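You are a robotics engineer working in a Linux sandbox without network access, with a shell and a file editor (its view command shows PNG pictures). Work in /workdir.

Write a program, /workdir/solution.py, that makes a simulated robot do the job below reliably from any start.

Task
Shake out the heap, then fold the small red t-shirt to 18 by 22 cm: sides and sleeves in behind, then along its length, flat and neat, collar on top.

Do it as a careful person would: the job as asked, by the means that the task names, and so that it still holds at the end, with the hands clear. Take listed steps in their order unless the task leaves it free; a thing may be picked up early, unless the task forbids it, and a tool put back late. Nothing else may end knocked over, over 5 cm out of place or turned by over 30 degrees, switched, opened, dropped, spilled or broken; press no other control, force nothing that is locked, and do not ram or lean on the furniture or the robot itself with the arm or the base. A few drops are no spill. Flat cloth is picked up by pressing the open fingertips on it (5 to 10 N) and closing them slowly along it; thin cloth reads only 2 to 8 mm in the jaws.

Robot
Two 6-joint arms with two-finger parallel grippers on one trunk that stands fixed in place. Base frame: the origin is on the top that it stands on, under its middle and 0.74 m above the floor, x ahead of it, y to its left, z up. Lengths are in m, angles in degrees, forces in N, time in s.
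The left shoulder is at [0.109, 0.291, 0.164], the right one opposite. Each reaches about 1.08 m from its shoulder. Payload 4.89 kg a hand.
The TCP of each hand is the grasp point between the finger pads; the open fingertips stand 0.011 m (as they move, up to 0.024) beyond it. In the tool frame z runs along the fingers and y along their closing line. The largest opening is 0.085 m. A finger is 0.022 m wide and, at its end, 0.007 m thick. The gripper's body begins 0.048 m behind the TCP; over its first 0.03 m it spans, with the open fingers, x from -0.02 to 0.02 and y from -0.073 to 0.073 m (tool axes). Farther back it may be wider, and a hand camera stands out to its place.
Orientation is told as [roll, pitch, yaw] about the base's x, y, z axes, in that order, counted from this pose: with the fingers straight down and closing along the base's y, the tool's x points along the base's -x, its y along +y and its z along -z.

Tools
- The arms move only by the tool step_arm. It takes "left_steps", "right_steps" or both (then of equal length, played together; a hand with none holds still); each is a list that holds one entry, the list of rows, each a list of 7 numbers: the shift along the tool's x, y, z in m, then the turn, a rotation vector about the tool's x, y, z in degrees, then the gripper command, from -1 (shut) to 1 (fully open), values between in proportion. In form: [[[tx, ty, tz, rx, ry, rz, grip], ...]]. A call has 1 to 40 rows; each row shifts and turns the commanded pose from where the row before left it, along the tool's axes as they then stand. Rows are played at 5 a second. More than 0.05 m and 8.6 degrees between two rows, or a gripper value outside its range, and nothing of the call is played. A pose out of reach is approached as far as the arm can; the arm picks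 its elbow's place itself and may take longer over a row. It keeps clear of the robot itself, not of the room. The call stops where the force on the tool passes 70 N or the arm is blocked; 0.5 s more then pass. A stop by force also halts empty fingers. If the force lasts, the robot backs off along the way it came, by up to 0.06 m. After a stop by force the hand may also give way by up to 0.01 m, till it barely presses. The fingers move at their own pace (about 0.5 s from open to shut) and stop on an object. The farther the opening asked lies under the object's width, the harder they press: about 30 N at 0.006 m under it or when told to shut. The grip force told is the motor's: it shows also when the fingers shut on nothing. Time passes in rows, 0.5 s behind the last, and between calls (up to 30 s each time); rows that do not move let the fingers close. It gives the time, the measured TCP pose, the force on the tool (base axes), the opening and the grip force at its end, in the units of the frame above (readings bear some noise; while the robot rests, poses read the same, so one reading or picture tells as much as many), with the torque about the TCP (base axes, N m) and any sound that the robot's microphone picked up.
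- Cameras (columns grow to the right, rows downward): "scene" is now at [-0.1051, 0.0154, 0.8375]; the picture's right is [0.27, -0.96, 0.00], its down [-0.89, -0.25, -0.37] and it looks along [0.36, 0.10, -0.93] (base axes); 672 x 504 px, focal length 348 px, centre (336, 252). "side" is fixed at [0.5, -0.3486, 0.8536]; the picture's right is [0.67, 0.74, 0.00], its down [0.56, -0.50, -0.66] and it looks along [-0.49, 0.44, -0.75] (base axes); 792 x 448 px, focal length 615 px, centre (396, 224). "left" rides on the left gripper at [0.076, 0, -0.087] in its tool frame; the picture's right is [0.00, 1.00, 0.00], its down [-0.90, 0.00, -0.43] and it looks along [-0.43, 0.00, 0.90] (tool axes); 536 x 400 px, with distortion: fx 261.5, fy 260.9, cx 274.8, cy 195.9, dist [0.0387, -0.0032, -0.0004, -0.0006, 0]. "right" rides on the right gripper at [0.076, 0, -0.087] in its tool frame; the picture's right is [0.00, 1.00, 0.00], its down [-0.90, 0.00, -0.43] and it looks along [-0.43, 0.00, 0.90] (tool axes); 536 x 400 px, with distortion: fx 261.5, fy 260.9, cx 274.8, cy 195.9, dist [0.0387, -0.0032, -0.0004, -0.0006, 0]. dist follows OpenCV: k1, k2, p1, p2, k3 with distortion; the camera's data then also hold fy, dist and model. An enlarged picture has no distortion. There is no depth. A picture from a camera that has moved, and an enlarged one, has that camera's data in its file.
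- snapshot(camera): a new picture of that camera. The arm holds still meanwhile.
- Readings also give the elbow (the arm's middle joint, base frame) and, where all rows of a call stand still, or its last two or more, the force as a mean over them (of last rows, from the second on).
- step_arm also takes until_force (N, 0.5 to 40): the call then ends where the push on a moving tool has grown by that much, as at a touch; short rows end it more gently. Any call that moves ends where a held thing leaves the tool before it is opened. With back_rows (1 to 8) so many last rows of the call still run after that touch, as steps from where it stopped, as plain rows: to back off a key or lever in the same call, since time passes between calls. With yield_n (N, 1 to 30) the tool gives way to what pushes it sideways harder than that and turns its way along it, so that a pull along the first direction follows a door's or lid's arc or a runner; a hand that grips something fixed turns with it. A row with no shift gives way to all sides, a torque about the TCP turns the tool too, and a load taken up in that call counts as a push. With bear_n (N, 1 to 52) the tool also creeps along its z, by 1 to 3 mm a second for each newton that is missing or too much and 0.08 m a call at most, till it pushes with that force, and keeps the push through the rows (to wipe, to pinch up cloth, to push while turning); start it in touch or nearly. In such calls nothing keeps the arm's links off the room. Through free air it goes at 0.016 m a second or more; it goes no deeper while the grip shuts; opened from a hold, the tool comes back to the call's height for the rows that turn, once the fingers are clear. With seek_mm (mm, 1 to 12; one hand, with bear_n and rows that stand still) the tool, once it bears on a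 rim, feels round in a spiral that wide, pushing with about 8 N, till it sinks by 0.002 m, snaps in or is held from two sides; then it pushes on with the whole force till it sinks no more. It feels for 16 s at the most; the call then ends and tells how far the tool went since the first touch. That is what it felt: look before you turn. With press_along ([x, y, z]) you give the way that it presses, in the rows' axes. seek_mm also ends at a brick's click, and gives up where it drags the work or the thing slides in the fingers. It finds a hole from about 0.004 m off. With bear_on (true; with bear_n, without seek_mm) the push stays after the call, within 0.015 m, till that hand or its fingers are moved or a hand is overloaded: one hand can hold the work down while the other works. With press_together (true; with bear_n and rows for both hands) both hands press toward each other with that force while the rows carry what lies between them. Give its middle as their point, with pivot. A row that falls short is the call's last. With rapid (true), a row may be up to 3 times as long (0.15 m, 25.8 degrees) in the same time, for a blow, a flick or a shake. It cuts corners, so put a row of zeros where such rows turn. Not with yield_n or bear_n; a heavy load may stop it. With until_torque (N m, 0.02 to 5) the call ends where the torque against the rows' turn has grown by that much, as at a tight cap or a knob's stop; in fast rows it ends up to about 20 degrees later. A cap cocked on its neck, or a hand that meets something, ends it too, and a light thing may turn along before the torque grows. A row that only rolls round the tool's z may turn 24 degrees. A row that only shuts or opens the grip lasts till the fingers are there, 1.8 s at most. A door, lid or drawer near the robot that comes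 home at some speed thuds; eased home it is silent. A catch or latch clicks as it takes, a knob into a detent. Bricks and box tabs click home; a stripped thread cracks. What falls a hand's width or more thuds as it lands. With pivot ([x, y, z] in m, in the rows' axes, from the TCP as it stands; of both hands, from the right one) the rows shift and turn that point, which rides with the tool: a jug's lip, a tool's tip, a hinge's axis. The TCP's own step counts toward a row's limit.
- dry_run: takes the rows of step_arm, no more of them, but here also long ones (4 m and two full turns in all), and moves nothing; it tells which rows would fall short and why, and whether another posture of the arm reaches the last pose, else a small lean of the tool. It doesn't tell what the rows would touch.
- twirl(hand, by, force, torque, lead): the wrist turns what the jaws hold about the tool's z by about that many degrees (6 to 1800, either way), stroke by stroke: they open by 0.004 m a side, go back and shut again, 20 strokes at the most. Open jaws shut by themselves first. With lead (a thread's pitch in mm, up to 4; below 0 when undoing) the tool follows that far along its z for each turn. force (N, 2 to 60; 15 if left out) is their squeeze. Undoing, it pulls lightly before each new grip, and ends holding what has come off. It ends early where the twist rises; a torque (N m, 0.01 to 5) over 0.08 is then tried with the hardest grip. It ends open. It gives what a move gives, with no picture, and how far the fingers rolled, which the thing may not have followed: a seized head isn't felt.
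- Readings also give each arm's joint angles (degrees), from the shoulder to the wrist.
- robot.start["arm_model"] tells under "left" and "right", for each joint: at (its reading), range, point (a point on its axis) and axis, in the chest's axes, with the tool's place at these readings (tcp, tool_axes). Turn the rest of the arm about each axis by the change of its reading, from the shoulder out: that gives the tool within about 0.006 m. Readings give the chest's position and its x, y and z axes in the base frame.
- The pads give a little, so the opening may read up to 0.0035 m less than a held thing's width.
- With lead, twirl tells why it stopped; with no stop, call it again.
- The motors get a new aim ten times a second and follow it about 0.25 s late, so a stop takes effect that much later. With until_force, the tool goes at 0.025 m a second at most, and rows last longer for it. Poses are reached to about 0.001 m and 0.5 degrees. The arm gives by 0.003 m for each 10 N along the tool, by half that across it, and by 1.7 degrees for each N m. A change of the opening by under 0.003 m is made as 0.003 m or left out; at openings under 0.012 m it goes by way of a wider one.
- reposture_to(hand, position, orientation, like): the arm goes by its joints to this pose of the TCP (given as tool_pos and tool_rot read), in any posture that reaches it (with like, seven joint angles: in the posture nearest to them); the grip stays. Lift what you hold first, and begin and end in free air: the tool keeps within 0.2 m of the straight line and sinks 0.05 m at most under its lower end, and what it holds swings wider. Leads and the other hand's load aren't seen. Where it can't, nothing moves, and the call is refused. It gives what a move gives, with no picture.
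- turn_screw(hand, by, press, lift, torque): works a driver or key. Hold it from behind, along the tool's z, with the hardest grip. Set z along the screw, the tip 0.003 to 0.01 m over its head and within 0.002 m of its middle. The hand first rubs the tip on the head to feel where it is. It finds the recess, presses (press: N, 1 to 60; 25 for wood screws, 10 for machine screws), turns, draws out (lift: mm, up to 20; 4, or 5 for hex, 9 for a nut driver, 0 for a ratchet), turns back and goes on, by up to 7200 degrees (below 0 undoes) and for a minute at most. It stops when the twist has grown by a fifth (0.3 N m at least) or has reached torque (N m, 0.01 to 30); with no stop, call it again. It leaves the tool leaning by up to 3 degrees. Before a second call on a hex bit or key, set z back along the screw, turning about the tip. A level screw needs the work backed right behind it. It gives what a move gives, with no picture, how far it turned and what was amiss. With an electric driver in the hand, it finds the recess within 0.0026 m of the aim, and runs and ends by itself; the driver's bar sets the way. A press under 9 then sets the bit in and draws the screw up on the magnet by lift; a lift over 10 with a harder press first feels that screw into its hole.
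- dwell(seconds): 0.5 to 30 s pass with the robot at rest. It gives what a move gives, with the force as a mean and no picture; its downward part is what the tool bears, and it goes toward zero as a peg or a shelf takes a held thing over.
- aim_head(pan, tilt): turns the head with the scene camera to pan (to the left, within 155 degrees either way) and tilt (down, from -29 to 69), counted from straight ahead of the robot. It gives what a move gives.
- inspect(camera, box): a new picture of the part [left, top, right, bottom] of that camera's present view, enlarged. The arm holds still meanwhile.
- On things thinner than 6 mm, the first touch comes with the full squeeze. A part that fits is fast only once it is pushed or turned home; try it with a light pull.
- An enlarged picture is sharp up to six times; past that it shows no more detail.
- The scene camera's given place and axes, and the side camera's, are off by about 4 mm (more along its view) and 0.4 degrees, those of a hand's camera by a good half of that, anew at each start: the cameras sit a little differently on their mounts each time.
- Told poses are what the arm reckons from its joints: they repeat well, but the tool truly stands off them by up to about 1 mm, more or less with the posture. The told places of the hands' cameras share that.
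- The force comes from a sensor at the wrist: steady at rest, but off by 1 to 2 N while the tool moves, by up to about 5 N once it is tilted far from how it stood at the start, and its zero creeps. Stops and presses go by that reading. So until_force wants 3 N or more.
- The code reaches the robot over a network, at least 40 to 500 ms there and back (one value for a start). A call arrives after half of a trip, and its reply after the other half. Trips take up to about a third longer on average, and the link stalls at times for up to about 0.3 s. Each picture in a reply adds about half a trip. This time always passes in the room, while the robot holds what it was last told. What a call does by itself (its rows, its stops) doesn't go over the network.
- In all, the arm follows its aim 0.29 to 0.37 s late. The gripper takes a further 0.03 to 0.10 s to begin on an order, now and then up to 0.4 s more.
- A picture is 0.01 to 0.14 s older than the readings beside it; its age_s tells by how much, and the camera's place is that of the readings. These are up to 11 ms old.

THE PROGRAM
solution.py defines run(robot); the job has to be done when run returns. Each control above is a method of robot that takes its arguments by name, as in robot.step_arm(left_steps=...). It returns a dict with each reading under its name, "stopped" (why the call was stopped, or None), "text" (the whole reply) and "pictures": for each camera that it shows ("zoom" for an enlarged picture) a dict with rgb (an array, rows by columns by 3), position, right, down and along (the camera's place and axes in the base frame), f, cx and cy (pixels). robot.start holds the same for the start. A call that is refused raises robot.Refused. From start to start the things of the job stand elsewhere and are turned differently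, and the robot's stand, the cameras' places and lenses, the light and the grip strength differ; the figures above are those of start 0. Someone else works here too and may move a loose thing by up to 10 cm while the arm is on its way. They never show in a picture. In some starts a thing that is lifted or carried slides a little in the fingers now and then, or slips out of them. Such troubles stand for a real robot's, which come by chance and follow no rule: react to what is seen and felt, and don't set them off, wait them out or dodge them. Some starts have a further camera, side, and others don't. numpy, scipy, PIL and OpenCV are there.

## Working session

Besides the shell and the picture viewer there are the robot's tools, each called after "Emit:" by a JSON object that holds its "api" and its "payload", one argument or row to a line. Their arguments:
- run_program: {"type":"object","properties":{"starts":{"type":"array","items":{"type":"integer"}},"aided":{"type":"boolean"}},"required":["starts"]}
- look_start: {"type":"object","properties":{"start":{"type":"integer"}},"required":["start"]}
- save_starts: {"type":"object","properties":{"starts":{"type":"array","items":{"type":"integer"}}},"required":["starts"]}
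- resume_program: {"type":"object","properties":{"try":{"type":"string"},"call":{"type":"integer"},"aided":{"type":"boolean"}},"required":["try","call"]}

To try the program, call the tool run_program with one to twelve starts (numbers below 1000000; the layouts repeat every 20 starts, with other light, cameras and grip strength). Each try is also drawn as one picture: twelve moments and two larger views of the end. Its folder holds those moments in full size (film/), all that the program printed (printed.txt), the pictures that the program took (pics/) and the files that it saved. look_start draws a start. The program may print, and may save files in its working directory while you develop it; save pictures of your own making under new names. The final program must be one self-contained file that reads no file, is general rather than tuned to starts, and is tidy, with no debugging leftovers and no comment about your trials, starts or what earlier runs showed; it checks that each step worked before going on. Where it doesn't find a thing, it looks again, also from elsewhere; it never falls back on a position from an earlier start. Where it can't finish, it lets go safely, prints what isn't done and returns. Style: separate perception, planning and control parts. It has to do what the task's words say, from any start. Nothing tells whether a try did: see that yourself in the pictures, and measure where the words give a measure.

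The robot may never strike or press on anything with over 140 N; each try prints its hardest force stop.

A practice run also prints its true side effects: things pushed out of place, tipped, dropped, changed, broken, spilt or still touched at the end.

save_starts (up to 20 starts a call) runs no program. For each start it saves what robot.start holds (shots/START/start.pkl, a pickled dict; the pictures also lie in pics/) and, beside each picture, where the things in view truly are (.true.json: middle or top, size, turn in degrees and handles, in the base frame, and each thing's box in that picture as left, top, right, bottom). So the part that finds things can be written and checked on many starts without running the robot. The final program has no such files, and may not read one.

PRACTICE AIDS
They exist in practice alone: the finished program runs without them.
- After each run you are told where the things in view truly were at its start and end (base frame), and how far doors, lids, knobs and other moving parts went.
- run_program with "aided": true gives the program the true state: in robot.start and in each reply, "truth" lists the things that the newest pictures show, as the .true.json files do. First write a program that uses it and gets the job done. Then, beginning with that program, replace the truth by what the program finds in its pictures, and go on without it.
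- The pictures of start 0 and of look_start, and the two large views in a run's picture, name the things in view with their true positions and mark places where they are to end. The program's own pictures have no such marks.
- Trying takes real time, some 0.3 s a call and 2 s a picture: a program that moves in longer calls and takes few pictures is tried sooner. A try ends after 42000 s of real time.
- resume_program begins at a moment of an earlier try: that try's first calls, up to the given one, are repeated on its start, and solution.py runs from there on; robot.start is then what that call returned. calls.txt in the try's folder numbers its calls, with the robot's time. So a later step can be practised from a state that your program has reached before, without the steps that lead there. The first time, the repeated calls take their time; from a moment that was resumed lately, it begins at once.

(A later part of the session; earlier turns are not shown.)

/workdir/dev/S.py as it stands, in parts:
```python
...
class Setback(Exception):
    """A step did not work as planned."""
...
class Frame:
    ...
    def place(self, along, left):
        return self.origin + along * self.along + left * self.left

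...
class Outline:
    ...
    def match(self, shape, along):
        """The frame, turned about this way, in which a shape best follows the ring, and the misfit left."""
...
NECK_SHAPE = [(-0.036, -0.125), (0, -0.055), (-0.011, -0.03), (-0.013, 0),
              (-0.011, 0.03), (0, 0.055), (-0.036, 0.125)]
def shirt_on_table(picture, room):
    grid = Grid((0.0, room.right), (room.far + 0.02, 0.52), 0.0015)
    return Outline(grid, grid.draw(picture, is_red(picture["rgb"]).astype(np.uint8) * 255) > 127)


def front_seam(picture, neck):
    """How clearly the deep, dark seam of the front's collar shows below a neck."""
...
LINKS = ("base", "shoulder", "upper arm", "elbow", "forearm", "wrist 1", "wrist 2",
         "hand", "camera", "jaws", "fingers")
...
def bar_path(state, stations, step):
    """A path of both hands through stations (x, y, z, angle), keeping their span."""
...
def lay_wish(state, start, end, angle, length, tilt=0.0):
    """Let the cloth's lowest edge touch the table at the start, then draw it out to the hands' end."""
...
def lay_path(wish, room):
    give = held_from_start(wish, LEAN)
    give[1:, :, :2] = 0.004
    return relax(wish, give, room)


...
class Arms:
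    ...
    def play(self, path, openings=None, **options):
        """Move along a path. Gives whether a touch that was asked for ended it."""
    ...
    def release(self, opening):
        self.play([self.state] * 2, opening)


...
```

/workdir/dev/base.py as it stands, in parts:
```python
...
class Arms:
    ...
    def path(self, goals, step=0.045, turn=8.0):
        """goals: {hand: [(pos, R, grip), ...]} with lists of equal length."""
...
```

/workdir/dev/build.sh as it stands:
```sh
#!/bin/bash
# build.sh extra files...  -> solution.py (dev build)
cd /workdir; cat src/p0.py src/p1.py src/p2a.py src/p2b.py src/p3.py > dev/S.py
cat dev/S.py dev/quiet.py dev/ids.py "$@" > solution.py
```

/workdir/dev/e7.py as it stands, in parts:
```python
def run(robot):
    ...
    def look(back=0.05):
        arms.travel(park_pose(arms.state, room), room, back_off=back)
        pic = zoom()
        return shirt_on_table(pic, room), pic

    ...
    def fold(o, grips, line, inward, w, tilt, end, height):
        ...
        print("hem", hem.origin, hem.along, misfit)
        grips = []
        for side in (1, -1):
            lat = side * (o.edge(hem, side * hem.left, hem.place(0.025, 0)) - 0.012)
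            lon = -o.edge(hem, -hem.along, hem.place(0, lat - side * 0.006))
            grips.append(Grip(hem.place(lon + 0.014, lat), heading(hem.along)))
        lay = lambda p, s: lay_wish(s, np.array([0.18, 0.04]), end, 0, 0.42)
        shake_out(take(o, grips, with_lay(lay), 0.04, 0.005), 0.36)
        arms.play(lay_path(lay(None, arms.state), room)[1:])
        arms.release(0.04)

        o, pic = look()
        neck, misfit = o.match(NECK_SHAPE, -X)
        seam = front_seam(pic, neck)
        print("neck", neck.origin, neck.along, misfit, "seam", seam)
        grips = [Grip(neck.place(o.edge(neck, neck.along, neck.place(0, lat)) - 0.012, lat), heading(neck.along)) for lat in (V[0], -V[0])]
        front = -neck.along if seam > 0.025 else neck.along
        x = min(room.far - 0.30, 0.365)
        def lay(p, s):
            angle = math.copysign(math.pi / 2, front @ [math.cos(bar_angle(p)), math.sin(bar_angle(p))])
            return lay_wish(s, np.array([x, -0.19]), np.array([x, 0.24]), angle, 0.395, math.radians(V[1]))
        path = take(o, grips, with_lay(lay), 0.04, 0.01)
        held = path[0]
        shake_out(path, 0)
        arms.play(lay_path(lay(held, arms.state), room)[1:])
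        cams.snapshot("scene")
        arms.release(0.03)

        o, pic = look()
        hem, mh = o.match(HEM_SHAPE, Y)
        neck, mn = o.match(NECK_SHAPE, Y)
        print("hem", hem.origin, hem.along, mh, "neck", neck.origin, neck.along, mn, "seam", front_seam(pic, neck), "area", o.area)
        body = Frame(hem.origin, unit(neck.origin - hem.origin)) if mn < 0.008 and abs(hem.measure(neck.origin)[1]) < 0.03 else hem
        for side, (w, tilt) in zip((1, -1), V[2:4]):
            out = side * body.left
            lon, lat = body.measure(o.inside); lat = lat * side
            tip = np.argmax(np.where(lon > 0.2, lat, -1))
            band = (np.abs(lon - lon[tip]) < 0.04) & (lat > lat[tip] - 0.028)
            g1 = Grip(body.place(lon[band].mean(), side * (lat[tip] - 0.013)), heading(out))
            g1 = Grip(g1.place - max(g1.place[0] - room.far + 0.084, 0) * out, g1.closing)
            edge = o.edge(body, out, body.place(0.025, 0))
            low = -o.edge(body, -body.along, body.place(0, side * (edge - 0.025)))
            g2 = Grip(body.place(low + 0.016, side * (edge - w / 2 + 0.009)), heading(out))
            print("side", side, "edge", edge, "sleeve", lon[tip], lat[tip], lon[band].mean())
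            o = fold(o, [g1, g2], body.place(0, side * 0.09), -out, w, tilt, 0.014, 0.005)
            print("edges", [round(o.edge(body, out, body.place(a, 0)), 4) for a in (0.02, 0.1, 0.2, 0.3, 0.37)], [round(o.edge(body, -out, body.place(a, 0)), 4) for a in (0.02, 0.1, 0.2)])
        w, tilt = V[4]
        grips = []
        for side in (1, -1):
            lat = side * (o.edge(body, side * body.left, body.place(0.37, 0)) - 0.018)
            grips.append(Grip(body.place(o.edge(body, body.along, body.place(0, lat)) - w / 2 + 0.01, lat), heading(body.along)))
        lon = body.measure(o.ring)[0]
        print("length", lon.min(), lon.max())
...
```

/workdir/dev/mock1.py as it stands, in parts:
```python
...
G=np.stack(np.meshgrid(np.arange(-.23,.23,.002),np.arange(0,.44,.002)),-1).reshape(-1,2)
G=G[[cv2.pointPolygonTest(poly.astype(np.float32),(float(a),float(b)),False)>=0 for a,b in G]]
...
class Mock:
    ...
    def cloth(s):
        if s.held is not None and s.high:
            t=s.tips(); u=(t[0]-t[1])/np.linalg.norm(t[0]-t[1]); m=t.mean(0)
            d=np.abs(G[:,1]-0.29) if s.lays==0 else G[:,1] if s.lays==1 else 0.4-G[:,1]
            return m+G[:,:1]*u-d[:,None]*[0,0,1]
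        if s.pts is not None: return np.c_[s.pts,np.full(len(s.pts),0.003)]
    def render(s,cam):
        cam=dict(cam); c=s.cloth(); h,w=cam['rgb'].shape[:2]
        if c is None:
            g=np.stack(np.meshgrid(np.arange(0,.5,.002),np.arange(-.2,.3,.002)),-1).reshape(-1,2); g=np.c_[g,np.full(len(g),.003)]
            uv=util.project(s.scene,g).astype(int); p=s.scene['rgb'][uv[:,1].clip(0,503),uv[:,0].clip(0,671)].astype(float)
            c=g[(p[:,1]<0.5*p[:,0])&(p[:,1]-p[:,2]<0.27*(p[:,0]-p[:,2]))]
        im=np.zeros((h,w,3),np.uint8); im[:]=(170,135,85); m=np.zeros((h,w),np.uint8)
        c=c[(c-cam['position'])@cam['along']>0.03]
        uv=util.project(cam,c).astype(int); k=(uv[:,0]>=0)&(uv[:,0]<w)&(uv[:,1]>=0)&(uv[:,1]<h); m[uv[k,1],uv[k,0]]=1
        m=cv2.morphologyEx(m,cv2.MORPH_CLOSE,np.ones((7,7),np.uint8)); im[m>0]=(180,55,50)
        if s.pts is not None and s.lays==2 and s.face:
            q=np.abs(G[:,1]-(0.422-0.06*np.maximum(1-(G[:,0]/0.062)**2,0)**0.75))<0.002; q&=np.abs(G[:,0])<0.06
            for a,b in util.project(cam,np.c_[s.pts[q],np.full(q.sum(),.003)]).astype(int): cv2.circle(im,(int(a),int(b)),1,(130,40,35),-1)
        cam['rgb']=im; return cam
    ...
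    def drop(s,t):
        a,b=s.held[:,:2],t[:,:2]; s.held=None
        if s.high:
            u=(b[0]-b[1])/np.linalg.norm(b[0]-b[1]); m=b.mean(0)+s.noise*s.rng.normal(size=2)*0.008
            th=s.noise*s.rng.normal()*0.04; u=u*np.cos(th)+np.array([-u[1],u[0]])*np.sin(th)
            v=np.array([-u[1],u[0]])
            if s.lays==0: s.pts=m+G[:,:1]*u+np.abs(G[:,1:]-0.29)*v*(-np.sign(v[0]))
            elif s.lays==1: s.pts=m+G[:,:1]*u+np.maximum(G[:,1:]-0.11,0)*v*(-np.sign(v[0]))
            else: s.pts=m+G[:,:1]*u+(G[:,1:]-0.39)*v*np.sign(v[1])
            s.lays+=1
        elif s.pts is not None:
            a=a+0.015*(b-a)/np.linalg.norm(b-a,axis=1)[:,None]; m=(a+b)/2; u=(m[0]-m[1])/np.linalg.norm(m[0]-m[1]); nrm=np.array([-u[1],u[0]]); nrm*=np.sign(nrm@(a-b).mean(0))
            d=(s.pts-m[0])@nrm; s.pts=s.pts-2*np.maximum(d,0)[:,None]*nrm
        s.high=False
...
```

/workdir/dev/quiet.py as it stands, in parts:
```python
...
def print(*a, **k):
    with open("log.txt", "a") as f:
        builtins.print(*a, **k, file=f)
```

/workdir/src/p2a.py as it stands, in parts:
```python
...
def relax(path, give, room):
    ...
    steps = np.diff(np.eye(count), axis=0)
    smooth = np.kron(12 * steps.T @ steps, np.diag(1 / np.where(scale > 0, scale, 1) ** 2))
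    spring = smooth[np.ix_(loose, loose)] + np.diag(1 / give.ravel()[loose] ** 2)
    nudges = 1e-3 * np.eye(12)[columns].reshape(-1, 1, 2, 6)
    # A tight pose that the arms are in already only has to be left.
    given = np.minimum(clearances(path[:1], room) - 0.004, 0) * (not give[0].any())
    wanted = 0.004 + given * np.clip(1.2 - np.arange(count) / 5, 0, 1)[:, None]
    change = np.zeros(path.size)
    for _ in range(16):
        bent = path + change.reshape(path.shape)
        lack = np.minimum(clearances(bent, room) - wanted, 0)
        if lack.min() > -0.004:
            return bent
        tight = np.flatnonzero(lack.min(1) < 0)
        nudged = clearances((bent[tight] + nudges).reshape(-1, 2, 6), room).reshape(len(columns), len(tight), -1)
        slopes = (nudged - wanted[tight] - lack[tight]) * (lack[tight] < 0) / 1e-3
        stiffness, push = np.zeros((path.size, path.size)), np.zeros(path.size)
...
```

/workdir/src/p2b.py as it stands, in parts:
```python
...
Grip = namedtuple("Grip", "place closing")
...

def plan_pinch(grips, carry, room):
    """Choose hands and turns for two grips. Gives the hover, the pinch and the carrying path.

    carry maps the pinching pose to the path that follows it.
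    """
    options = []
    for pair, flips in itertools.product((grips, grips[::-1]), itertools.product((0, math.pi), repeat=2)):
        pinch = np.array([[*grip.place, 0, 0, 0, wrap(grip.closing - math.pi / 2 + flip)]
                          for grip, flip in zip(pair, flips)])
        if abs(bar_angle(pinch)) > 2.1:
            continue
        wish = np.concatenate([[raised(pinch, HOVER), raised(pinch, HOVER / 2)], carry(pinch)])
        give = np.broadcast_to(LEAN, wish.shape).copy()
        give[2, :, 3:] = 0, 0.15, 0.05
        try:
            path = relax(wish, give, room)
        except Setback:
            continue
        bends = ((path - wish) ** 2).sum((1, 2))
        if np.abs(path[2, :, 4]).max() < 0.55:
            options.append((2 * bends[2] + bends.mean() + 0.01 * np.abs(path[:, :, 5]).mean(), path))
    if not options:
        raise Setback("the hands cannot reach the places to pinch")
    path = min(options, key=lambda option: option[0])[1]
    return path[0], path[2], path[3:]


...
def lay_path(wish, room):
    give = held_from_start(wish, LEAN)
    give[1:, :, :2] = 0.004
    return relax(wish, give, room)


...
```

```bash
cd /workdir; cat > dev/dbg.py <<'E'

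def cnames():
    L=LINKS; n=[]
    n+=[f"{h} slack {k}" for h in "LR" for k in ("radius","near","reach","bend","roll")]
    n+=[f"{h} self {k}" for h in "LR" for k in L[5:]]
    n+=[f"{h} mast {k}" for h in "LR" for k in L[2:]]
    n+=[f"arm-arm L {k}" for k in L[1:]]
    n+=[f"{h} far {k} {e}" for h in "LR" for k in L[1:] for e in (0,1)]
    n+=[f"{h} rightwall {k} {e}" for h in "LR" for k in L[1:] for e in (0,1)]
    n+=[f"{h} thing {k} {e}" for h in "LR" for e in (0,1) for k in L[7:]]
    n+=[f"{h} table {k} {e}" for h in "LR" for e in (0,1) for k in L[7:-1]]
    return n
_relax=relax; _cl=clearances; _last=[None]
def clearances(states, room):
    c=_cl(states, room)
    if len(c)==_last[0]: _last.append((states,c))
    return c
def relax(path, give, room):
    _last[:]=[len(path)]
    try: return _relax(path, give, room)
    except Setback:
        for tag,(s,c) in (("first",_last[1]),("last",_last[-1])):
            r,k=np.unravel_index(c.argmin(),c.shape)
            print("  DBG",tag,"row",r,"of",len(path),cnames()[k],round(c[r,k],3),s[r,:,:3].round(3).tolist(),np.degrees(s[r,:,3:]).round().tolist())
        raise
E
dev/build.sh dev/tap.py dev/dbg.py dev/e7.py; cd /tmp; rm -f log.txt; FACE=0 python3 /workdir/dev/mock1.py 1 5 6 8 11; grep -B9 "SETBACK" log.txt | grep "DBG\|SETB" | cut -c1-220
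```

```text
== mock 1 clock 80.2
!! tight [ 0.189  0.012  0.551 -0.494] {'left': array([0.456, 0.247, 0.035]), 'right': array([0.273, 0.249, 0.035])}
== mock 5 clock 107.2
== mock 6 clock 77.4
== mock 8 clock 108.2
== mock 11 clock 110.8
  DBG first row 18 of 34 R rightwall elbow 0 -0.047 [[0.47, -0.128, 0.364], [0.26, -0.128, 0.364]] [[0.0, 0.0, 0.0], [0.0, 0.0, 0.0]]
  DBG last row 20 of 34 R rightwall elbow 0 -0.001 [[0.47, -0.079, 0.316], [0.26, -0.079, 0.316]] [[-7.0, 6.0, 0.0], [-2.0, 14.0, 0.0]]
SETBACK no clear path for the arms
  DBG first row 2 of 15 R thing jaws 1 -0.014 [[0.562, 0.157, 0.0], [0.517, -0.137, 0.0]] [[0.0, 0.0, -89.0], [0.0, 0.0, -89.0]]
  DBG last row 2 of 15 R thing jaws 1 -0.011 [[0.562, 0.157, 0.0], [0.517, -0.137, 0.0]] [[0.0, 0.0, -89.0], [0.0, -8.0, -78.0]]
  DBG first row 2 of 15 R thing jaws 0 -0.014 [[0.562, 0.157, 0.0], [0.517, -0.137, 0.0]] [[0.0, 0.0, -89.0], [0.0, 0.0, 91.0]]
  DBG last row 2 of 15 R thing jaws 0 -0.011 [[0.562, 0.157, 0.0], [0.517, -0.137, 0.0]] [[0.0, 0.0, -89.0], [0.0, 8.0, 102.0]]
  DBG first row 2 of 15 R thing jaws 1 -0.014 [[0.562, 0.157, 0.0], [0.517, -0.137, 0.0]] [[0.0, 0.0, 91.0], [0.0, 0.0, -89.0]]
  DBG last row 2 of 15 R thing jaws 1 -0.011 [[0.562, 0.157, 0.0], [0.517, -0.137, 0.0]] [[0.0, 0.0, 91.0], [0.0, -8.0, -78.0]]
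  DBG first row 2 of 15 R thing jaws 0 -0.014 [[0.562, 0.157, 0.0], [0.517, -0.137, 0.0]] [[0.0, 0.0, 91.0], [0.0, 0.0, 91.0]]
  DBG last row 2 of 15 R thing jaws 0 -0.011 [[0.562, 0.157, 0.0], [0.517, -0.137, 0.0]] [[0.0, 0.0, 91.0], [0.0, 8.0, 102.0]]
SETBACK the hands cannot reach the places to pinch
  DBG first row 18 of 34 R rightwall elbow 0 -0.079 [[0.445, -0.128, 0.364], [0.203, -0.128, 0.364]] [[0.0, 0.0, -0.0], [0.0, 0.0, -0.0]]
  DBG last row 32 of 34 L far hand 0 -0.021 [[0.444, 0.21, 0.03], [0.204, 0.21, 0.03]] [[-8.0, 30.0, -3.0], [-41.0, 10.0, -9.0]]
SETBACK no clear path for the arms
  DBG first row 2 of 15 R thing jaws 1 -0.017 [[0.523, 0.174, 0.0], [0.48, -0.12, 0.0]] [[0.0, 0.0, -88.0], [0.0, 0.0, -88.0]]
  DBG last row 2 of 15 R thing jaws 1 -0.017 [[0.523, 0.174, 0.0], [0.48, -0.12, 0.0]] [[0.0, 0.0, -88.0], [0.0, -4.0, -85.0]]
  DBG first row 2 of 15 R thing jaws 0 -0.017 [[0.523, 0.174, 0.0], [0.48, -0.12, 0.0]] [[0.0, 0.0, -88.0], [0.0, 0.0, 92.0]]
  DBG last row 2 of 15 R thing jaws 0 -0.017 [[0.523, 0.174, 0.0], [0.48, -0.12, 0.0]] [[0.0, 0.0, -88.0], [0.0, 4.0, 95.0]]
  DBG first row 2 of 15 R thing jaws 1 -0.017 [[0.523, 0.174, 0.0], [0.48, -0.12, 0.0]] [[0.0, 0.0, 92.0], [0.0, 0.0, -88.0]]
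  DBG last row 2 of 15 R thing jaws 1 -0.017 [[0.523, 0.174, 0.0], [0.48, -0.12, 0.0]] [[0.0, -0.0, 92.0], [0.0, -4.0, -85.0]]
  DBG first row 2 of 15 R thing jaws 0 -0.017 [[0.523, 0.174, 0.0], [0.48, -0.12, 0.0]] [[0.0, 0.0, 92.0], [0.0, 0.0, 92.0]]
  DBG last row 2 of 15 R thing jaws 0 -0.017 [[0.523, 0.174, 0.0], [0.48, -0.12, 0.0]] [[0.0, -0.0, 92.0], [0.0, 4.0, 95.0]]
SETBACK the hands cannot reach the places to pinch
  DBG first row 2 of 15 R thing jaws 1 -0.018 [[0.566, 0.164, 0.0], [0.519, -0.131, 0.0]] [[0.0, 0.0, -89.0], [0.0, 0.0, -89.0]]
  DBG last row 2 of 15 R thing jaws 1 -0.015 [[0.566, 0.164, 0.0], [0.519, -0.131, 0.0]] [[0.0, 0.0, -89.0], [0.0, -2.0, -81.0]]
  DBG first row 2 of 15 R thing jaws 0 -0.018 [[0.566, 0.164, 0.0], [0.519, -0.131, 0.0]] [[0.0, 0.0, -89.0], [0.0, 0.0, 91.0]]
  DBG last row 2 of 15 R thing jaws 0 -0.015 [[0.566, 0.164, 0.0], [0.519, -0.131, 0.0]] [[0.0, 0.0, -89.0], [0.0, 2.0, 99.0]]
  DBG first row 2 of 15 R thing jaws 1 -0.018 [[0.566, 0.164, 0.0], [0.519, -0.131, 0.0]] [[0.0, 0.0, 91.0], [0.0, 0.0, -89.0]]
  DBG last row 2 of 15 R thing jaws 1 -0.015 [[0.566, 0.164, 0.0], [0.519, -0.131, 0.0]] [[0.0, 0.0, 91.0], [0.0, -2.0, -81.0]]
  DBG first row 2 of 15 R thing jaws 0 -0.018 [[0.566, 0.164, 0.0], [0.519, -0.131, 0.0]] [[0.0, 0.0, 91.0], [0.0, 0.0, 91.0]]
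  DBG last row 2 of 15 R thing jaws 0 -0.015 [[0.566, 0.164, 0.0], [0.519, -0.131, 0.0]] [[0.0, 0.0, 91.0], [0.0, 2.0, 99.0]]
SETBACK the hands cannot reach the places to pinch
```

```bash
cd /workdir; cat > dev/t_lay.py <<'E'
import sys,time; sys.path.insert(0,'/workdir/dev')
src=open('/workdir/dev/S.py').read()
exec(src)
if len(sys.argv)>1: exec(open('/workdir/dev/dbg.py').read())
class R:
    def __init__(s,far): s.far=far; s.right=-0.532
    def thing_gap(s,p):
        a=np.hypot(np.maximum(s.far-0.10-p[...,0],0),np.maximum(p[...,1]-0.05,0)); b=np.hypot(np.maximum(s.far-0.30-p[...,0],0),np.maximum(p[...,1]+0.27,0))
        return np.maximum(np.minimum(a,b),p[...,2]-0.1)
for far,x in ((0.632,0.307),(0.632,0.33),(0.682,0.357)):
  for ang in (1,-1):
    for yend in (0.24,0.21):
      out=[]
      for lat in (0.09,0.105,0.125):
        for tilt in (0,30):
          best=None
          for yl,yr in itertools.product((90,-90),repeat=2):
            st=np.array([[0.4,0.05+lat,0.52,0,0,math.radians(yl)],[0.4,0.05-lat,0.52,0,0,math.radians(yr)]])
            w=lay_wish(st,np.array([x,yend-0.43]),np.array([x,yend]),ang*math.pi/2,0.395,math.radians(tilt))
            try:
                p=lay_path(w,R(far)); b=np.degrees(np.abs(p-w)[:,:,3:]).max(); best=b if best is None else min(best,b)
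            except Setback: pass
          out.append('--' if best is None else '%2.0f'%best)
      print(far,x,ang,yend,out)
E
time python3 dev/t_lay.py
```

```text
0.632 0.307 1 0.24 ['10', '--', ' 8', '--', ' 8', '--']
0.632 0.307 1 0.21 ['13', '50', '13', '--', '11', '--']
0.632 0.307 -1 0.24 ['26', '28', '31', '46', '36', '46']
0.632 0.307 -1 0.21 ['29', '30', '32', '33', '37', '38']
0.632 0.33 1 0.24 ['12', '44', ' 7', '55', ' 4', '--']
0.632 0.33 1 0.21 ['15', '38', '13', '46', ' 0', '--']
0.632 0.33 -1 0.24 ['22', '27', '27', '26', '30', '30']
0.632 0.33 -1 0.21 ['24', '--', '27', '28', '32', '31']
0.682 0.357 1 0.24 ['14', '23', '13', '37', ' 5', '52']
0.682 0.357 1 0.21 ['16', '16', '15', '31', ' 0', '43']
0.682 0.357 -1 0.24 ['18', '22', '20', '21', '25', '25']
0.682 0.357 -1 0.21 ['19', '19', '23', '22', '26', '26']
real	0m34.039s
user	0m31.357s
sys	0m2.698s
```

```bash
cd /workdir; python3 - <<'E'
s=open('/workdir/dev/e7.py').read()
s=s.replace("x = min(room.far - 0.30, 0.365)","x = min(room.far - 0.325, 0.365)")
s=s.replace("def lay(p, s):","def lay(p, s, tilt=0):").replace("math.radians(V[1]))","math.radians(tilt))")
s=s.replace("""        arms.play(lay_path(lay(held, arms.state), room)[1:])
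""","""        try:
            path = lay_path(lay(held, arms.state, V[1] * 2 / 3), room)
        except Setback:
            print("no tilt"); path = lay_path(lay(held, arms.state), room)
        print("lay end", path[-1, :, :3].round(3).tolist(), np.degrees(path[-1, :, 3:]).round().tolist())
        arms.play(path[1:])
""")
open('/workdir/dev/e7.py','w').write(s)
s=open('/workdir/src/p2a.py').read()
s=s.replace("for _ in range(16):","for _ in range(24):")
open('/workdir/src/p2a.py','w').write(s)
E
dev/build.sh dev/tap.py dev/dbg.py dev/e7.py; cd /tmp; for F in 0 1; do mkdir -p m$F; (cd m$F; rm -f log.txt; FACE=$F python3 /workdir/dev/mock1.py 0 1 2 3 4 5 6 7 8 9 10 11 > out.txt ) & done; wait;  for F in 0 1; do grep -c tight m$F/out.txt; grep  "variant\|SETBACK\|final\|!!\|no tilt\|lay end" m$F/log.txt | cut -c1-150; done;  grep -B5 "SETBACK" m?/log.txt | grep "DBG\|SETB" | cut -c1-220
```

```text
3
variant 0 (0.09, 0, (0.03, 40), (0.04, 40), (0.04, 40))
lay end [[0.397, 0.24, 0.012], [0.217, 0.24, 0.012]] [[3.0, 6.0, -1.0], [-6.0, -1.0, -0.0]]
final ((0.30960729718208313, -0.03386183828115463), (0.21823428571224213, 0.18253986537456512), 88.48383331298828) 0.039987
variant 1 (0.105, 30, (0.04, 40), (0.03, 40), (0.055, 0))
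lay end [[0.452, 0.24, 0.012], [0.243, 0.24, 0.012]] [[-11.0, 1.0, 0.0], [-18.0, -2.0, -2.0]]
final ((0.34458619356155396, -0.03447950631380081), (0.18291030824184418, 0.22240716218948364), 0.5961294770240784) 0.04069125
variant 2 (0.12, 0, (0.03, 20), (0.03, 60), (0.055, 40))
lay end [[0.463, 0.24, 0.012], [0.223, 0.24, 0.012]] [[-11.0, 3.0, -175.0], [-0.0, 1.0, 0.0]]
final ((0.3416777551174164, -0.03331786394119263), (0.17895959317684174, 0.22142452001571655), 0.6301760077476501) 0.0396945
variant 3 (0.133, 30, (0.03, 60), (0.03, 20), (0.04, 0))
lay end [[0.484, 0.24, 0.012], [0.22, 0.24, 0.012]] [[4.0, -6.0, 0.0], [-8.0, -4.0, -3.0]]
final ((0.3267139792442322, -0.04307097941637039), (0.2187575250864029, 0.18030810356140137), 88.15099334716797) 0.039393000000000004
variant 4 (0.105, 0, (0.03, 40), (0.03, 40), (0.04, 20))
lay end [[0.444, 0.24, 0.012], [0.234, 0.24, 0.012]] [[8.0, 0.0, -0.0], [-5.0, -4.0, -0.0]]
final ((0.31459739804267883, -0.03916728496551514), (0.21879340708255768, 0.17981642484664917), 86.32557678222656) 0.039267
variant 5 (0.09, 30, (0.024, 40), (0.024, 40), (0.055, 20))
lay end [[0.429, 0.24, 0.012], [0.249, 0.24, 0.012]] [[-14.0, 6.0, -0.0], [-17.0, -2.0, 0.0]]
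final ((0.341021865606308, -0.04661162942647934), (0.17759205400943756, 0.22323918342590332), 1.9523875713348389) 0.039476250000000004
variant 6 (0.12, 30, (0.04, 20), (0.04, 40), (0.04, 60))
no tilt
lay end [[0.42, 0.24, 0.012], [0.178, 0.24, 0.012]] [[-14.0, -4.0, -177.0], [-1.0, 9.0, -7.0]]
final ((0.30448588728904724, -0.0294492244720459), (0.18376965820789337, 0.217898428440094), -0.0) 0.040365
variant 7 (0.133, 0, (0.03, 0), (0.04, 0), (0.03, 40))
lay end [[0.485, 0.24, 0.012], [0.218, 0.24, 0.012]] [[1.0, -0.0, 0.0], [0.0, 2.0, 0.0]]
final ((0.34640470147132874, -0.03172799199819565), (0.21698859333992004, 0.18345120549201965), 88.93666076660156) 0.03970575
variant 8 (0.12, 30, (0.024, 60), (0.03, 40), (0.04, 40))
lay end [[0.423, 0.24, 0.012], [0.183, 0.24, 0.012]] [[-12.0, -6.0, -175.0], [-5.0, 10.0, -14.0]]
final ((0.3062087595462799, -0.033696457743644714), (0.1773853302001953, 0.21868665516376495), 2.4340639114379883) 0.038844000000000004
variant 9 (0.12, 0, (0.03, 40), (0.024, 20), (0.055, 40))
lay end [[0.467, 0.24, 0.012], [0.227, 0.24, 0.012]] [[-0.0, 0.0, 0.0], [0.0, 1.0, 0.0]]
final ((0.34485262632369995, -0.037826478481292725), (0.22276850044727325, 0.17736050486564636), 89.4600830078125) 0.0395055
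variant 10 (0.105, 30, (0.03, 40), (0.04, 60), (0.03, 0))
lay end [[0.47, 0.24, 0.012], [0.26, 0.24, 0.012]] [[-21.0, 2.0, -2.0], [-18.0, -0.0, 0.0]]
final ((0.37771639227867126, -0.036097027361392975), (0.182717427611351, 0.2154671996831894), 0.9953532814979553) 0.039496500000000004
variant 11 (0.105, 0, (0.04, 60), (0.03, 40), (0.04, 40))
lay end [[0.44, 0.24, 0.012], [0.23, 0.24, 0.012]] [[3.0, 1.0, -0.0], [-6.0, 1.0, -0.0]]
final ((0.34464919567108154, -0.040899842977523804), (0.1814737468957901, 0.2186490297317505), 1.5061309337615967) 0.03984075
5
variant 0 (0.09, 0, (0.03, 40), (0.04, 40), (0.04, 40))
lay end [[0.217, 0.24, 0.012], [0.397, 0.24, 0.012]] [[2.0, 3.0, -1.0], [-0.0, 0.0, -0.0]]
final ((0.3094935119152069, -0.03347881883382797), (0.21928270161151886, 0.1819801777601242), 88.5940170288086) 0.03995775
variant 1 (0.105, 30, (0.04, 40), (0.03, 40), (0.055, 0))
lay end [[0.245, 0.239, 0.012], [0.452, 0.24, 0.012]] [[-30.0, -10.0, -41.0], [-20.0, 0.0, 0.0]]
final ((0.3481365144252777, -0.03511269390583038), (0.18293072283267975, 0.22218167781829834), 1.1426550149917603) 0.04068
variant 2 (0.12, 0, (0.03, 20), (0.03, 60), (0.055, 40))
lay end [[0.223, 0.24, 0.012], [0.463, 0.24, 0.012]] [[7.0, -2.0, -1.0], [0.0, 0.0, 0.0]]
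final ((0.34467387199401855, -0.03310377150774002), (0.17937146127223969, 0.22167927026748657), 0.9784166216850281) 0.03978
variant 3 (0.133, 30, (0.03, 60), (0.03, 20), (0.04, 0))
lay end [[0.218, 0.243, 0.012], [0.484, 0.24, 0.012]] [[-22.0, -5.0, -53.0], [-20.0, 0.0, 0.0]]
final ((0.3216656744480133, -0.04185733199119568), (0.21908031404018402, 0.1810106486082077), 86.99585723876953) 0.039503250000000004
variant 4 (0.105, 0, (0.03, 40), (0.03, 40), (0.04, 20))
lay end [[0.234, 0.24, 0.012], [0.444, 0.24, 0.012]] [[4.0, -1.0, -0.0], [-0.0, 0.0, -0.0]]
final ((0.31581607460975647, -0.03943117707967758), (0.2183769792318344, 0.18127556145191193), 86.37847137451172) 0.0395055
variant 5 (0.09, 30, (0.024, 40), (0.024, 40), (0.055, 20))
lay end [[0.251, 0.239, 0.012], [0.429, 0.24, 0.012]] [[-20.0, 9.0, -18.0], [-18.0, 7.0, 0.0]]
final ((0.345425009727478, -0.046072788536548615), (0.1770675629377365, 0.22273297607898712), 2.143709897994995) 0.0394155
variant 6 (0.12, 30, (0.04, 20), (0.04, 40), (0.04, 60))
lay end [[0.187, 0.237, 0.012], [0.42, 0.24, 0.012]] [[-18.0, -1.0, -63.0], [-21.0, 1.0, -0.0]]
final ((0.31463000178337097, -0.030125081539154053), (0.18415196239948273, 0.2188900262117386), 1.214058518409729) 0.0404595
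variant 7 (0.133, 0, (0.03, 0), (0.04, 0), (0.03, 40))
lay end [[0.218, 0.24, 0.012], [0.485, 0.24, 0.012]] [[8.0, -2.0, -1.0], [0.0, 0.0, 0.0]]
final ((0.34852129220962524, -0.03213226795196533), (0.21689200401306152, 0.183583602309227), 89.04557037353516) 0.0396675
variant 8 (0.12, 30, (0.024, 60), (0.03, 40), (0.04, 40))
lay end [[0.192, 0.236, 0.012], [0.423, 0.24, 0.012]] [[-18.0, -1.0, -61.0], [-20.0, 1.0, -0.0]]
SETBACK the hands cannot reach the places to pinch
variant 9 (0.12, 0, (0.03, 40), (0.024, 20), (0.055, 40))
lay end [[0.227, 0.24, 0.012], [0.467, 0.24, 0.012]] [[-1.0, 3.0, -1.0], [0.0, 0.0, 0.0]]
final ((0.34511682391166687, -0.03786047548055649), (0.2224414348602295, 0.17765593528747559), 89.30966186523438) 0.039501
variant 10 (0.105, 30, (0.03, 40), (0.04, 60), (0.03, 0))
lay end [[0.261, 0.239, 0.012], [0.47, 0.24, 0.012]] [[-11.0, 4.0, -3.0], [-20.0, 0.0, -0.0]]
final ((0.37880319356918335, -0.03615706413984299), (0.18166770040988922, 0.21644771099090576), 1.7081416845321655) 0.03931425
variant 11 (0.105, 0, (0.04, 60), (0.03, 40), (0.04, 40))
lay end [[0.23, 0.24, 0.012], [0.44, 0.24, 0.012]] [[5.0, -2.0, -0.0], [-0.0, 0.0, -0.0]]
final ((0.34743744134902954, -0.04088804870843887), (0.18223613500595093, 0.21939752995967865), 1.950005292892456) 0.0398745
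m1/log.txt-  DBG last row 2 of 15 R thing jaws 0 -0.003 [[0.503, 0.175, 0.0], [0.465, -0.12, 0.0]] [[0.0, 0.0, -87.0], [0.0, 4.0, 95.0]]
m1/log.txt-  DBG first row 14 of 15 L self wrist 2 -0.007 [[0.297, 0.163, 0.014], [0.37, -0.126, 0.014]] [[-40.0, 0.0, 93.0], [40.0, 0.0, -87.0]]
m1/log.txt-  DBG last row 2 of 15 R thing jaws 1 -0.003 [[0.503, 0.175, 0.0], [0.465, -0.12, 0.0]] [[0.0, -0.0, 93.0], [0.0, -4.0, -85.0]]
m1/log.txt-  DBG first row 14 of 15 L self wrist 2 -0.007 [[0.297, 0.163, 0.014], [0.37, -0.126, 0.014]] [[-40.0, 0.0, 93.0], [-40.0, 0.0, 93.0]]
m1/log.txt-  DBG last row 2 of 15 R thing jaws 0 -0.003 [[0.503, 0.175, 0.0], [0.465, -0.12, 0.0]] [[0.0, -0.0, 93.0], [0.0, 4.0, 95.0]]
m1/log.txt:SETBACK the hands cannot reach the places to pinch
```

```bash
cd /workdir; python3 - <<'E'
s=open('/workdir/src/p2b.py').read()
s=s.replace('''def plan_pinch(''','''def drawn_in(grip, inward, room):
    """The grip moved onto the cloth as far as the jaws need to clear the wall and the things."""
    for shift in np.arange(0, 0.03, 0.002):
        jaw = np.r_[grip.place + (shift - 0.04) * inward, 0.08]
        if room.thing_gap(jaw[None])[0] > 0.034 and jaw[0] < room.far - 0.046:
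            break
    return Grip(grip.place + shift * inward, grip.closing)


def plan_pinch(''')
s=s.replace('''    give[1:, :, :2] = 0.004
''','''    give[1:, :, :2], give[1:, :, 5] = 0.004, 0.06
''')
open('/workdir/src/p2b.py','w').write(s)
s=open('/workdir/dev/e7.py').read()
s=s.replace('''            g1 = Grip(g1.place - max(g1.place[0] - room.far + 0.084, 0) * out, g1.closing)
''','').replace("o = fold(o, [g1, g2],","o = fold(o, [drawn_in(g, -out, room) for g in (g1, g2)],")
s=s.replace('''V[1] * 2 / 3), room)
''','''V[1] * 2 / 3), room)
            if np.abs(np.sin(path[-1, :, 5])).max() > 0.2: raise Setback("twisted")
''')
open('/workdir/dev/e7.py','w').write(s)
E
dev/build.sh dev/tap.py dev/dbg.py dev/e7.py; cd /tmp; for F in 0 1; do mkdir -p m$F; (cd m$F; rm -f log.txt; FACE=$F python3 /workdir/dev/mock1.py 0 1 2 3 4 5 6 7 8 9 10 11 > out.txt ) & done; wait;  for F in 0 1; do grep tight m$F/out.txt | cut -c1-150; grep  "SETBACK\|no tilt\|lay end" m$F/log.txt | cut -c1-150; grep -c final m$F/log.txt; done;  grep -B5 "SETBACK" m?/log.txt | grep "DBG\|SETB" | cut -c1-220; cd /workdir; dev/build.sh dev/tap.py dev/e7.py
```

```text
!! tight [ 0.091  0.009  0.521 -0.492] {'left': array([ 0.413, -0.107,  0.046]), 'right': array([ 0.274, -0.111,  0.045])}
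!! tight [ 0.046  0.005  0.593 -0.501] {'left': array([ 0.386, -0.115,  0.037]), 'right': array([ 0.238, -0.116,  0.036])}
no tilt
SETBACK no clear path for the arms
lay end [[0.452, 0.24, 0.012], [0.243, 0.24, 0.012]] [[-6.0, -5.0, 0.0], [-11.0, -7.0, 0.0]]
SETBACK no clear path for the arms
lay end [[0.463, 0.24, 0.012], [0.223, 0.24, 0.012]] [[-17.0, 3.0, -179.0], [2.0, -0.0, 0.0]]
lay end [[0.484, 0.24, 0.012], [0.219, 0.24, 0.012]] [[6.0, -6.0, 1.0], [-8.0, -4.0, 0.0]]
lay end [[0.444, 0.24, 0.012], [0.234, 0.24, 0.012]] [[9.0, 0.0, -0.0], [-4.0, -6.0, -0.0]]
lay end [[0.429, 0.24, 0.012], [0.249, 0.24, 0.012]] [[-14.0, 6.0, 0.0], [-17.0, -2.0, 1.0]]
no tilt
lay end [[0.42, 0.24, 0.012], [0.178, 0.241, 0.012]] [[-19.0, -10.0, -179.0], [4.0, 5.0, -1.0]]
lay end [[0.485, 0.24, 0.012], [0.217, 0.24, 0.012]] [[1.0, -0.0, 0.0], [0.0, 2.0, 0.0]]
lay end [[0.423, 0.24, 0.012], [0.182, 0.242, 0.012]] [[-15.0, -6.0, -176.0], [-1.0, 9.0, -3.0]]
lay end [[0.467, 0.24, 0.012], [0.227, 0.24, 0.012]] [[-0.0, 0.0, 0.0], [0.0, 1.0, 0.0]]
lay end [[0.47, 0.24, 0.012], [0.26, 0.24, 0.012]] [[-21.0, 2.0, -2.0], [-18.0, -0.0, -0.0]]
lay end [[0.44, 0.24, 0.012], [0.23, 0.24, 0.012]] [[3.0, 1.0, -0.0], [-6.0, 1.0, -0.0]]
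10
!! tight [ 0.095  0.007  0.523 -0.492] {'left': array([ 0.417, -0.107,  0.046]), 'right': array([ 0.279, -0.112,  0.045])}
!! tight [ 0.043  0.006  0.596 -0.507] {'left': array([ 0.393, -0.114,  0.037]), 'right': array([ 0.246, -0.118,  0.036])}
!! tight [ 0.053  0.01   0.559 -0.5  ] {'left': array([ 0.386, -0.114,  0.041]), 'right': array([ 0.241, -0.118,  0.043])}
lay end [[0.217, 0.24, 0.012], [0.397, 0.24, 0.012]] [[2.0, 3.0, -0.0], [-0.0, 0.0, 0.0]]
no tilt
lay end [[0.242, 0.24, 0.012], [0.452, 0.24, 0.012]] [[3.0, -1.0, 0.0], [-0.0, 0.0, 0.0]]
lay end [[0.223, 0.24, 0.012], [0.463, 0.24, 0.012]] [[7.0, -2.0, 0.0], [0.0, 0.0, 0.0]]
no tilt
lay end [[0.218, 0.24, 0.012], [0.484, 0.24, 0.012]] [[7.0, -2.0, 0.0], [0.0, 0.0, 0.0]]
lay end [[0.234, 0.24, 0.012], [0.444, 0.24, 0.012]] [[4.0, -1.0, -0.0], [-0.0, 0.0, -0.0]]
lay end [[0.252, 0.239, 0.012], [0.429, 0.24, 0.012]] [[-8.0, 4.0, -3.0], [-27.0, 4.0, 1.0]]
no tilt
lay end [[0.178, 0.24, 0.012], [0.42, 0.24, 0.012]] [[8.0, 2.0, -0.0], [0.0, 0.0, -0.0]]
lay end [[0.218, 0.24, 0.012], [0.485, 0.24, 0.012]] [[8.0, -2.0, -0.0], [0.0, 0.0, 0.0]]
no tilt
lay end [[0.183, 0.24, 0.012], [0.423, 0.24, 0.012]] [[7.0, 2.0, -0.0], [0.0, 0.0, 0.0]]
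lay end [[0.227, 0.24, 0.012], [0.467, 0.24, 0.012]] [[-1.0, 3.0, 0.0], [0.0, 0.0, 0.0]]
lay end [[0.261, 0.239, 0.012], [0.47, 0.24, 0.012]] [[-10.0, 4.0, -0.0], [-20.0, 0.0, -0.0]]
lay end [[0.23, 0.24, 0.012], [0.44, 0.24, 0.012]] [[5.0, -2.0, -0.0], [-0.0, 0.0, -0.0]]
12
m0/log.txt-  DBG first row 18 of 34 R rightwall elbow 0 -0.067 [[0.397, -0.128, 0.364], [0.217, -0.128, 0.364]] [[0.0, 0.0, -0.0], [0.0, 0.0, 0.0]]
m0/log.txt-  DBG last row 29 of 34 arm-arm L wrist 2 -0.019 [[0.397, 0.138, 0.101], [0.217, 0.138, 0.101]] [[1.0, 7.0, -0.0], [7.0, 10.0, 0.0]]
m0/log.txt-  DBG first row 18 of 34 R rightwall elbow 0 -0.067 [[0.397, -0.128, 0.364], [0.217, -0.128, 0.364]] [[0.0, 0.0, -0.0], [0.0, 0.0, 0.0]]
m0/log.txt-  DBG last row 29 of 34 arm-arm L wrist 2 -0.019 [[0.397, 0.138, 0.101], [0.217, 0.138, 0.101]] [[1.0, 7.0, -0.0], [7.0, 10.0, 0.0]]
m0/log.txt:SETBACK no clear path for the arms
m0/log.txt-  DBG first row 3 of 21 arm-arm L shoulder -0.014 [[0.447, 0.245, 0.061], [0.237, 0.249, 0.061]] [[-6.0, -5.0, 0.0], [-11.0, -7.0, 0.0]]
m0/log.txt-  DBG last row 4 of 21 arm-arm L wrist 2 -0.029 [[0.451, 0.251, 0.071], [0.246, 0.225, 0.075]] [[3.0, -11.0, 1.0], [-11.0, -7.0, 0.0]]
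m0/log.txt:SETBACK no clear path for the arms
```

```bash
cd /workdir; python3 - <<'E'
s=open('/workdir/dev/e7.py').read()
s=s.replace('''        arms.play(lay_path(lay(None, arms.state), room)[1:])
        arms.release(0.04)

        o, pic = look()
        neck, misfit = o.match(NECK_SHAPE, -X)
''','''        path = lay_path(lay(None, arms.state), room)
        k = np.argmax(path[:, 0, 2] < 0.25)
        arms.play(path[1:k])
        pic = zoom()
        neck, misfit = shirt_on_table(pic, room).match(NECK_SHAPE, -X)
        seam = front_seam(pic, neck)
        print("mid-lay neck", neck.origin, neck.along, misfit, "seam", seam)
        collar = -X
        if misfit < 0.008 and seam < 0.025:
            x = min(room.far - 0.29, 0.372)
            up = bar_path(arms.state, [np.r_[arms.state[0, 0] - 0.02, 0.04, 0.47, 0]], 0.04)
            wish = np.concatenate([up[:-1], lay_wish(up[-1], np.array([x, 0.17]), np.array([x, -0.17]), -math.pi / 2, 0.42)])
            arms.play(lay_path(wish, room)[1:])
            collar = Y
        else:
            arms.play(path[k:])
        arms.release(0.04)

        o, pic = look()
        neck, misfit = o.match(NECK_SHAPE, collar)
''')
open('/workdir/dev/e7.py','w').write(s)
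s=open('/workdir/dev/mock1.py').read()
s=s.replace('''            return m+G[:,:1]*u-d[:,None]*[0,0,1]''','''            p=m+G[:,:1]*u-d[:,None]*[0,0,1]; p[:,0]+=np.minimum(p[:,2],0); p[:,2]=np.maximum(p[:,2],0.003); return p''')
s=s.replace("if s.pts is not None and s.lays==2 and s.face:","if s.pts is not None and (s.lays==2 and s.held is None or s.lays==1 and s.held is not None) and s.face:")
s=s.replace("np.c_[s.pts[q],np.full(q.sum(),.003)]","s.cloth()[q]")
s=s.replace("*v*(-np.sign(v[0]))\n            else","*v*(-np.sign(v[0]) if abs(v[0])>0.7 else np.sign(v[1]))\n            else")
open('/workdir/dev/mock1.py','w').write(s)
E
dev/build.sh dev/tap.py dev/dbg.py dev/e7.py; cd /tmp; for F in 0 1; do mkdir -p m$F; (cd m$F; rm -f log.txt; FACE=$F python3 /workdir/dev/mock1.py 0 1 2 3 4 5 6 7 8 9 10 11 > out.txt ) & done; wait;  for F in 0 1; do grep tight m$F/out.txt | cut -c1-150; grep  "SETBACK\|no tilt\|lay end\|mid-lay" m$F/log.txt | cut -c1-150; grep -c final m$F/log.txt; done;  grep -B5 "SETBACK" m?/log.txt | grep "DBG\|SETB" | cut -c1-220; cd /workdir; dev/build.sh dev/tap.py dev/e7.py
```

```text
!! tight [ 0.047  0.008  0.584 -0.499] {'left': array([ 0.393, -0.114,  0.038]), 'right': array([ 0.246, -0.117,  0.036])}
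!! tight [ 0.05   0.007  0.566 -0.498] {'left': array([ 0.387, -0.114,  0.04 ]), 'right': array([ 0.245, -0.124,  0.036])}
mid-lay neck [0.1973178  0.03957141] [-9.99999519e-01  9.81199325e-04] 0.0005543391042280789 seam 0.0
SETBACK no clear path for the arms
mid-lay neck [0.19944028 0.04093707] [-0.99999866  0.00163696] 0.0004333226194938685 seam 0.0
SETBACK no clear path for the arms
mid-lay neck [0.19930121 0.04147489] [-0.99998957  0.00456707] 0.000834703236569341 seam 0.0
lay end [[0.223, 0.24, 0.012], [0.463, 0.24, 0.012]] [[7.0, -2.0, -0.0], [0.0, 0.0, 0.0]]
mid-lay neck [0.19983178 0.03825025] [-0.99998717 -0.00506599] 0.0008593654264555787 seam 0.0
SETBACK no clear path for the arms
mid-lay neck [0.1993344  0.03991784] [-9.99999997e-01 -8.28794641e-05] 0.0005829104756441048 seam 0.0
SETBACK no clear path for the arms
mid-lay neck [0.19941461 0.0403712 ] [-9.99999996e-01  9.26118614e-05] 0.000561551750785106 seam 0.0
SETBACK no clear path for the arms
mid-lay neck [0.19711478 0.03971128] [-0.99999861  0.0016683 ] 0.0005073277110947431 seam 0.0
no tilt
lay end [[0.178, 0.24, 0.012], [0.42, 0.24, 0.012]] [[8.0, 2.0, -0.0], [0.0, 0.0, -0.0]]
mid-lay neck [0.19971045 0.04062955] [-0.99999925  0.00122512] 0.0008313424540827369 seam 0.0
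lay end [[0.218, 0.24, 0.012], [0.485, 0.24, 0.012]] [[8.0, -2.0, -0.0], [0.0, 0.0, 0.0]]
mid-lay neck [0.19734153 0.04107369] [-0.99998702  0.00509559] 0.0007422144604368297 seam 0.0
no tilt
lay end [[0.183, 0.24, 0.012], [0.423, 0.24, 0.012]] [[7.0, 2.0, -0.0], [0.0, 0.0, -0.0]]
mid-lay neck [0.19941717 0.04144505] [-0.99998731  0.00503801] 0.0008687933895470652 seam 0.0
lay end [[0.227, 0.24, 0.012], [0.467, 0.24, 0.012]] [[-1.0, 3.0, -0.0], [0.0, 0.0, -0.0]]
mid-lay neck [0.1994072  0.03945078] [-0.99999934 -0.0011496 ] 0.0005032723596076025 seam 0.0
lay end [[0.261, 0.239, 0.012], [0.47, 0.24, 0.012]] [[-10.0, 4.0, -0.0], [-20.0, 0.0, 0.0]]
mid-lay neck [0.1988214  0.04116333] [-0.99998162  0.00606321] 0.0006061772839043945 seam 0.0
SETBACK no clear path for the arms
6
!! tight [ 0.095  0.01   0.525 -0.492] {'left': array([ 0.417, -0.107,  0.046]), 'right': array([ 0.279, -0.112,  0.045])}
!! tight [ 0.044  0.007  0.593 -0.508] {'left': array([ 0.394, -0.115,  0.037]), 'right': array([ 0.246, -0.119,  0.036])}
!! tight [ 0.05   0.006  0.566 -0.498] {'left': array([ 0.387, -0.113,  0.041]), 'right': array([ 0.244, -0.124,  0.036])}
mid-lay neck [0.1973178  0.03957141] [-9.99999519e-01  9.81199325e-04] 0.0005543391042280789 seam 0.04980339
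lay end [[0.217, 0.24, 0.012], [0.397, 0.24, 0.012]] [[2.0, 3.0, -1.0], [-0.0, 0.0, -1.0]]
mid-lay neck [0.19944028 0.04093707] [-0.99999866  0.00163696] 0.0004333226194938685 seam 0.049624763
no tilt
lay end [[0.242, 0.24, 0.012], [0.452, 0.24, 0.012]] [[3.0, -1.0, 0.0], [-0.0, 0.0, 0.0]]
mid-lay neck [0.19930121 0.04147489] [-0.99998957  0.00456707] 0.000834703236569341 seam 0.049954966
lay end [[0.223, 0.24, 0.012], [0.463, 0.24, 0.012]] [[7.0, -2.0, 0.0], [0.0, 0.0, 0.0]]
mid-lay neck [0.19983178 0.03825025] [-0.99998717 -0.00506599] 0.0008593654264555787 seam 0.04843332
no tilt
lay end [[0.218, 0.24, 0.012], [0.484, 0.24, 0.012]] [[7.0, -2.0, 0.0], [0.0, 0.0, 0.0]]
mid-lay neck [0.1993344  0.03991784] [-9.99999997e-01 -8.28794641e-05] 0.0005829104756441048 seam 0.049982924
lay end [[0.234, 0.24, 0.012], [0.444, 0.24, 0.012]] [[4.0, -1.0, -0.0], [-0.0, 0.0, -0.0]]
mid-lay neck [0.19941461 0.0403712 ] [-9.99999996e-01  9.26118614e-05] 0.000561551750785106 seam 0.04984815
lay end [[0.252, 0.239, 0.012], [0.429, 0.24, 0.012]] [[-8.0, 4.0, -4.0], [-27.0, 3.0, 0.0]]
mid-lay neck [0.19711478 0.03971128] [-0.99999861  0.0016683 ] 0.0005073277110947431 seam 0.049992274
no tilt
lay end [[0.178, 0.24, 0.012], [0.42, 0.24, 0.012]] [[8.0, 2.0, -0.0], [0.0, 0.0, -0.0]]
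mid-lay neck [0.19971045 0.04062955] [-0.99999925  0.00122512] 0.0008313424540827369 seam 0.04930847
lay end [[0.218, 0.24, 0.012], [0.485, 0.24, 0.012]] [[8.0, -2.0, -0.0], [0.0, 0.0, -0.0]]
mid-lay neck [0.19734153 0.04107369] [-0.99998702  0.00509559] 0.0007422144604368297 seam 0.049866285
no tilt
lay end [[0.183, 0.24, 0.012], [0.423, 0.24, 0.012]] [[7.0, 2.0, -0.0], [0.0, 0.0, 0.0]]
mid-lay neck [0.19941717 0.04144505] [-0.99998731  0.00503801] 0.0008687933895470652 seam 0.049876165
lay end [[0.227, 0.24, 0.012], [0.467, 0.24, 0.012]] [[-1.0, 3.0, -0.0], [0.0, 0.0, 0.0]]
mid-lay neck [0.1994072  0.03945078] [-0.99999934 -0.0011496 ] 0.0005032723596076025 seam 0.04996913
lay end [[0.261, 0.239, 0.012], [0.47, 0.24, 0.012]] [[-10.0, 4.0, -0.0], [-20.0, 0.0, -0.0]]
mid-lay neck [0.1988214  0.04116333] [-0.99998162  0.00606321] 0.0006061772839043945 seam 0.049955286
lay end [[0.23, 0.24, 0.012], [0.44, 0.24, 0.012]] [[5.0, -2.0, -0.0], [-0.0, 0.0, -0.0]]
12
m0/log.txt-  DBG first row 21 of 39 R slack roll -0.141 [[0.482, 0.18, 0.46], [0.202, 0.18, 0.46]] [[0.0, 0.0, -180.0], [0.0, 0.0, -180.0]]
m0/log.txt-  DBG last row 21 of 39 R slack roll -0.048 [[0.483, 0.181, 0.46], [0.203, 0.174, 0.46]] [[-16.0, -19.0, -181.0], [-31.0, -48.0, -145.0]]
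m0/log.txt:SETBACK no clear path for the arms
m0/log.txt-  DBG first row 21 of 39 R slack roll -0.137 [[0.512, 0.18, 0.46], [0.232, 0.18, 0.46]] [[0.0, 0.0, -180.0], [0.0, 0.0, -180.0]]
m0/log.txt-  DBG last row 21 of 39 R slack roll -0.043 [[0.517, 0.181, 0.46], [0.23, 0.175, 0.46]] [[-11.0, -19.0, -178.0], [-35.0, -48.0, -145.0]]
m0/log.txt:SETBACK no clear path for the arms
m0/log.txt-  DBG first row 21 of 39 R slack roll -0.136 [[0.512, 0.18, 0.46], [0.232, 0.18, 0.46]] [[0.0, 0.0, -180.0], [0.0, 0.0, -180.0]]
m0/log.txt-  DBG last row 21 of 39 R slack roll -0.043 [[0.516, 0.181, 0.46], [0.23, 0.175, 0.46]] [[-7.0, -20.0, -176.0], [-36.0, -50.0, -145.0]]
m0/log.txt:SETBACK no clear path for the arms
m0/log.txt-  DBG first row 21 of 39 R slack roll -0.137 [[0.512, 0.18, 0.46], [0.232, 0.18, 0.46]] [[0.0, 0.0, -180.0], [0.0, 0.0, -180.0]]
m0/log.txt-  DBG last row 21 of 39 R slack roll -0.045 [[0.513, 0.18, 0.46], [0.229, 0.175, 0.46]] [[-12.0, -19.0, -179.0], [-34.0, -48.0, -146.0]]
m0/log.txt:SETBACK no clear path for the arms
m0/log.txt-  DBG first row 21 of 39 R slack roll -0.137 [[0.513, 0.18, 0.46], [0.231, 0.18, 0.46]] [[0.0, 0.0, -180.0], [0.0, 0.0, -180.0]]
m0/log.txt-  DBG last row 21 of 39 R slack roll -0.044 [[0.514, 0.18, 0.46], [0.228, 0.175, 0.46]] [[-12.0, -19.0, -179.0], [-34.0, -48.0, -146.0]]
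m0/log.txt:SETBACK no clear path for the arms
m0/log.txt-  DBG first row 21 of 39 R slack roll -0.137 [[0.511, 0.18, 0.46], [0.229, 0.18, 0.46]] [[0.0, 0.0, -180.0], [0.0, 0.0, -180.0]]
m0/log.txt-  DBG last row 21 of 39 R slack roll -0.044 [[0.511, 0.18, 0.46], [0.227, 0.175, 0.46]] [[-11.0, -19.0, -178.0], [-34.0, -46.0, -145.0]]
m0/log.txt:SETBACK no clear path for the arms
```

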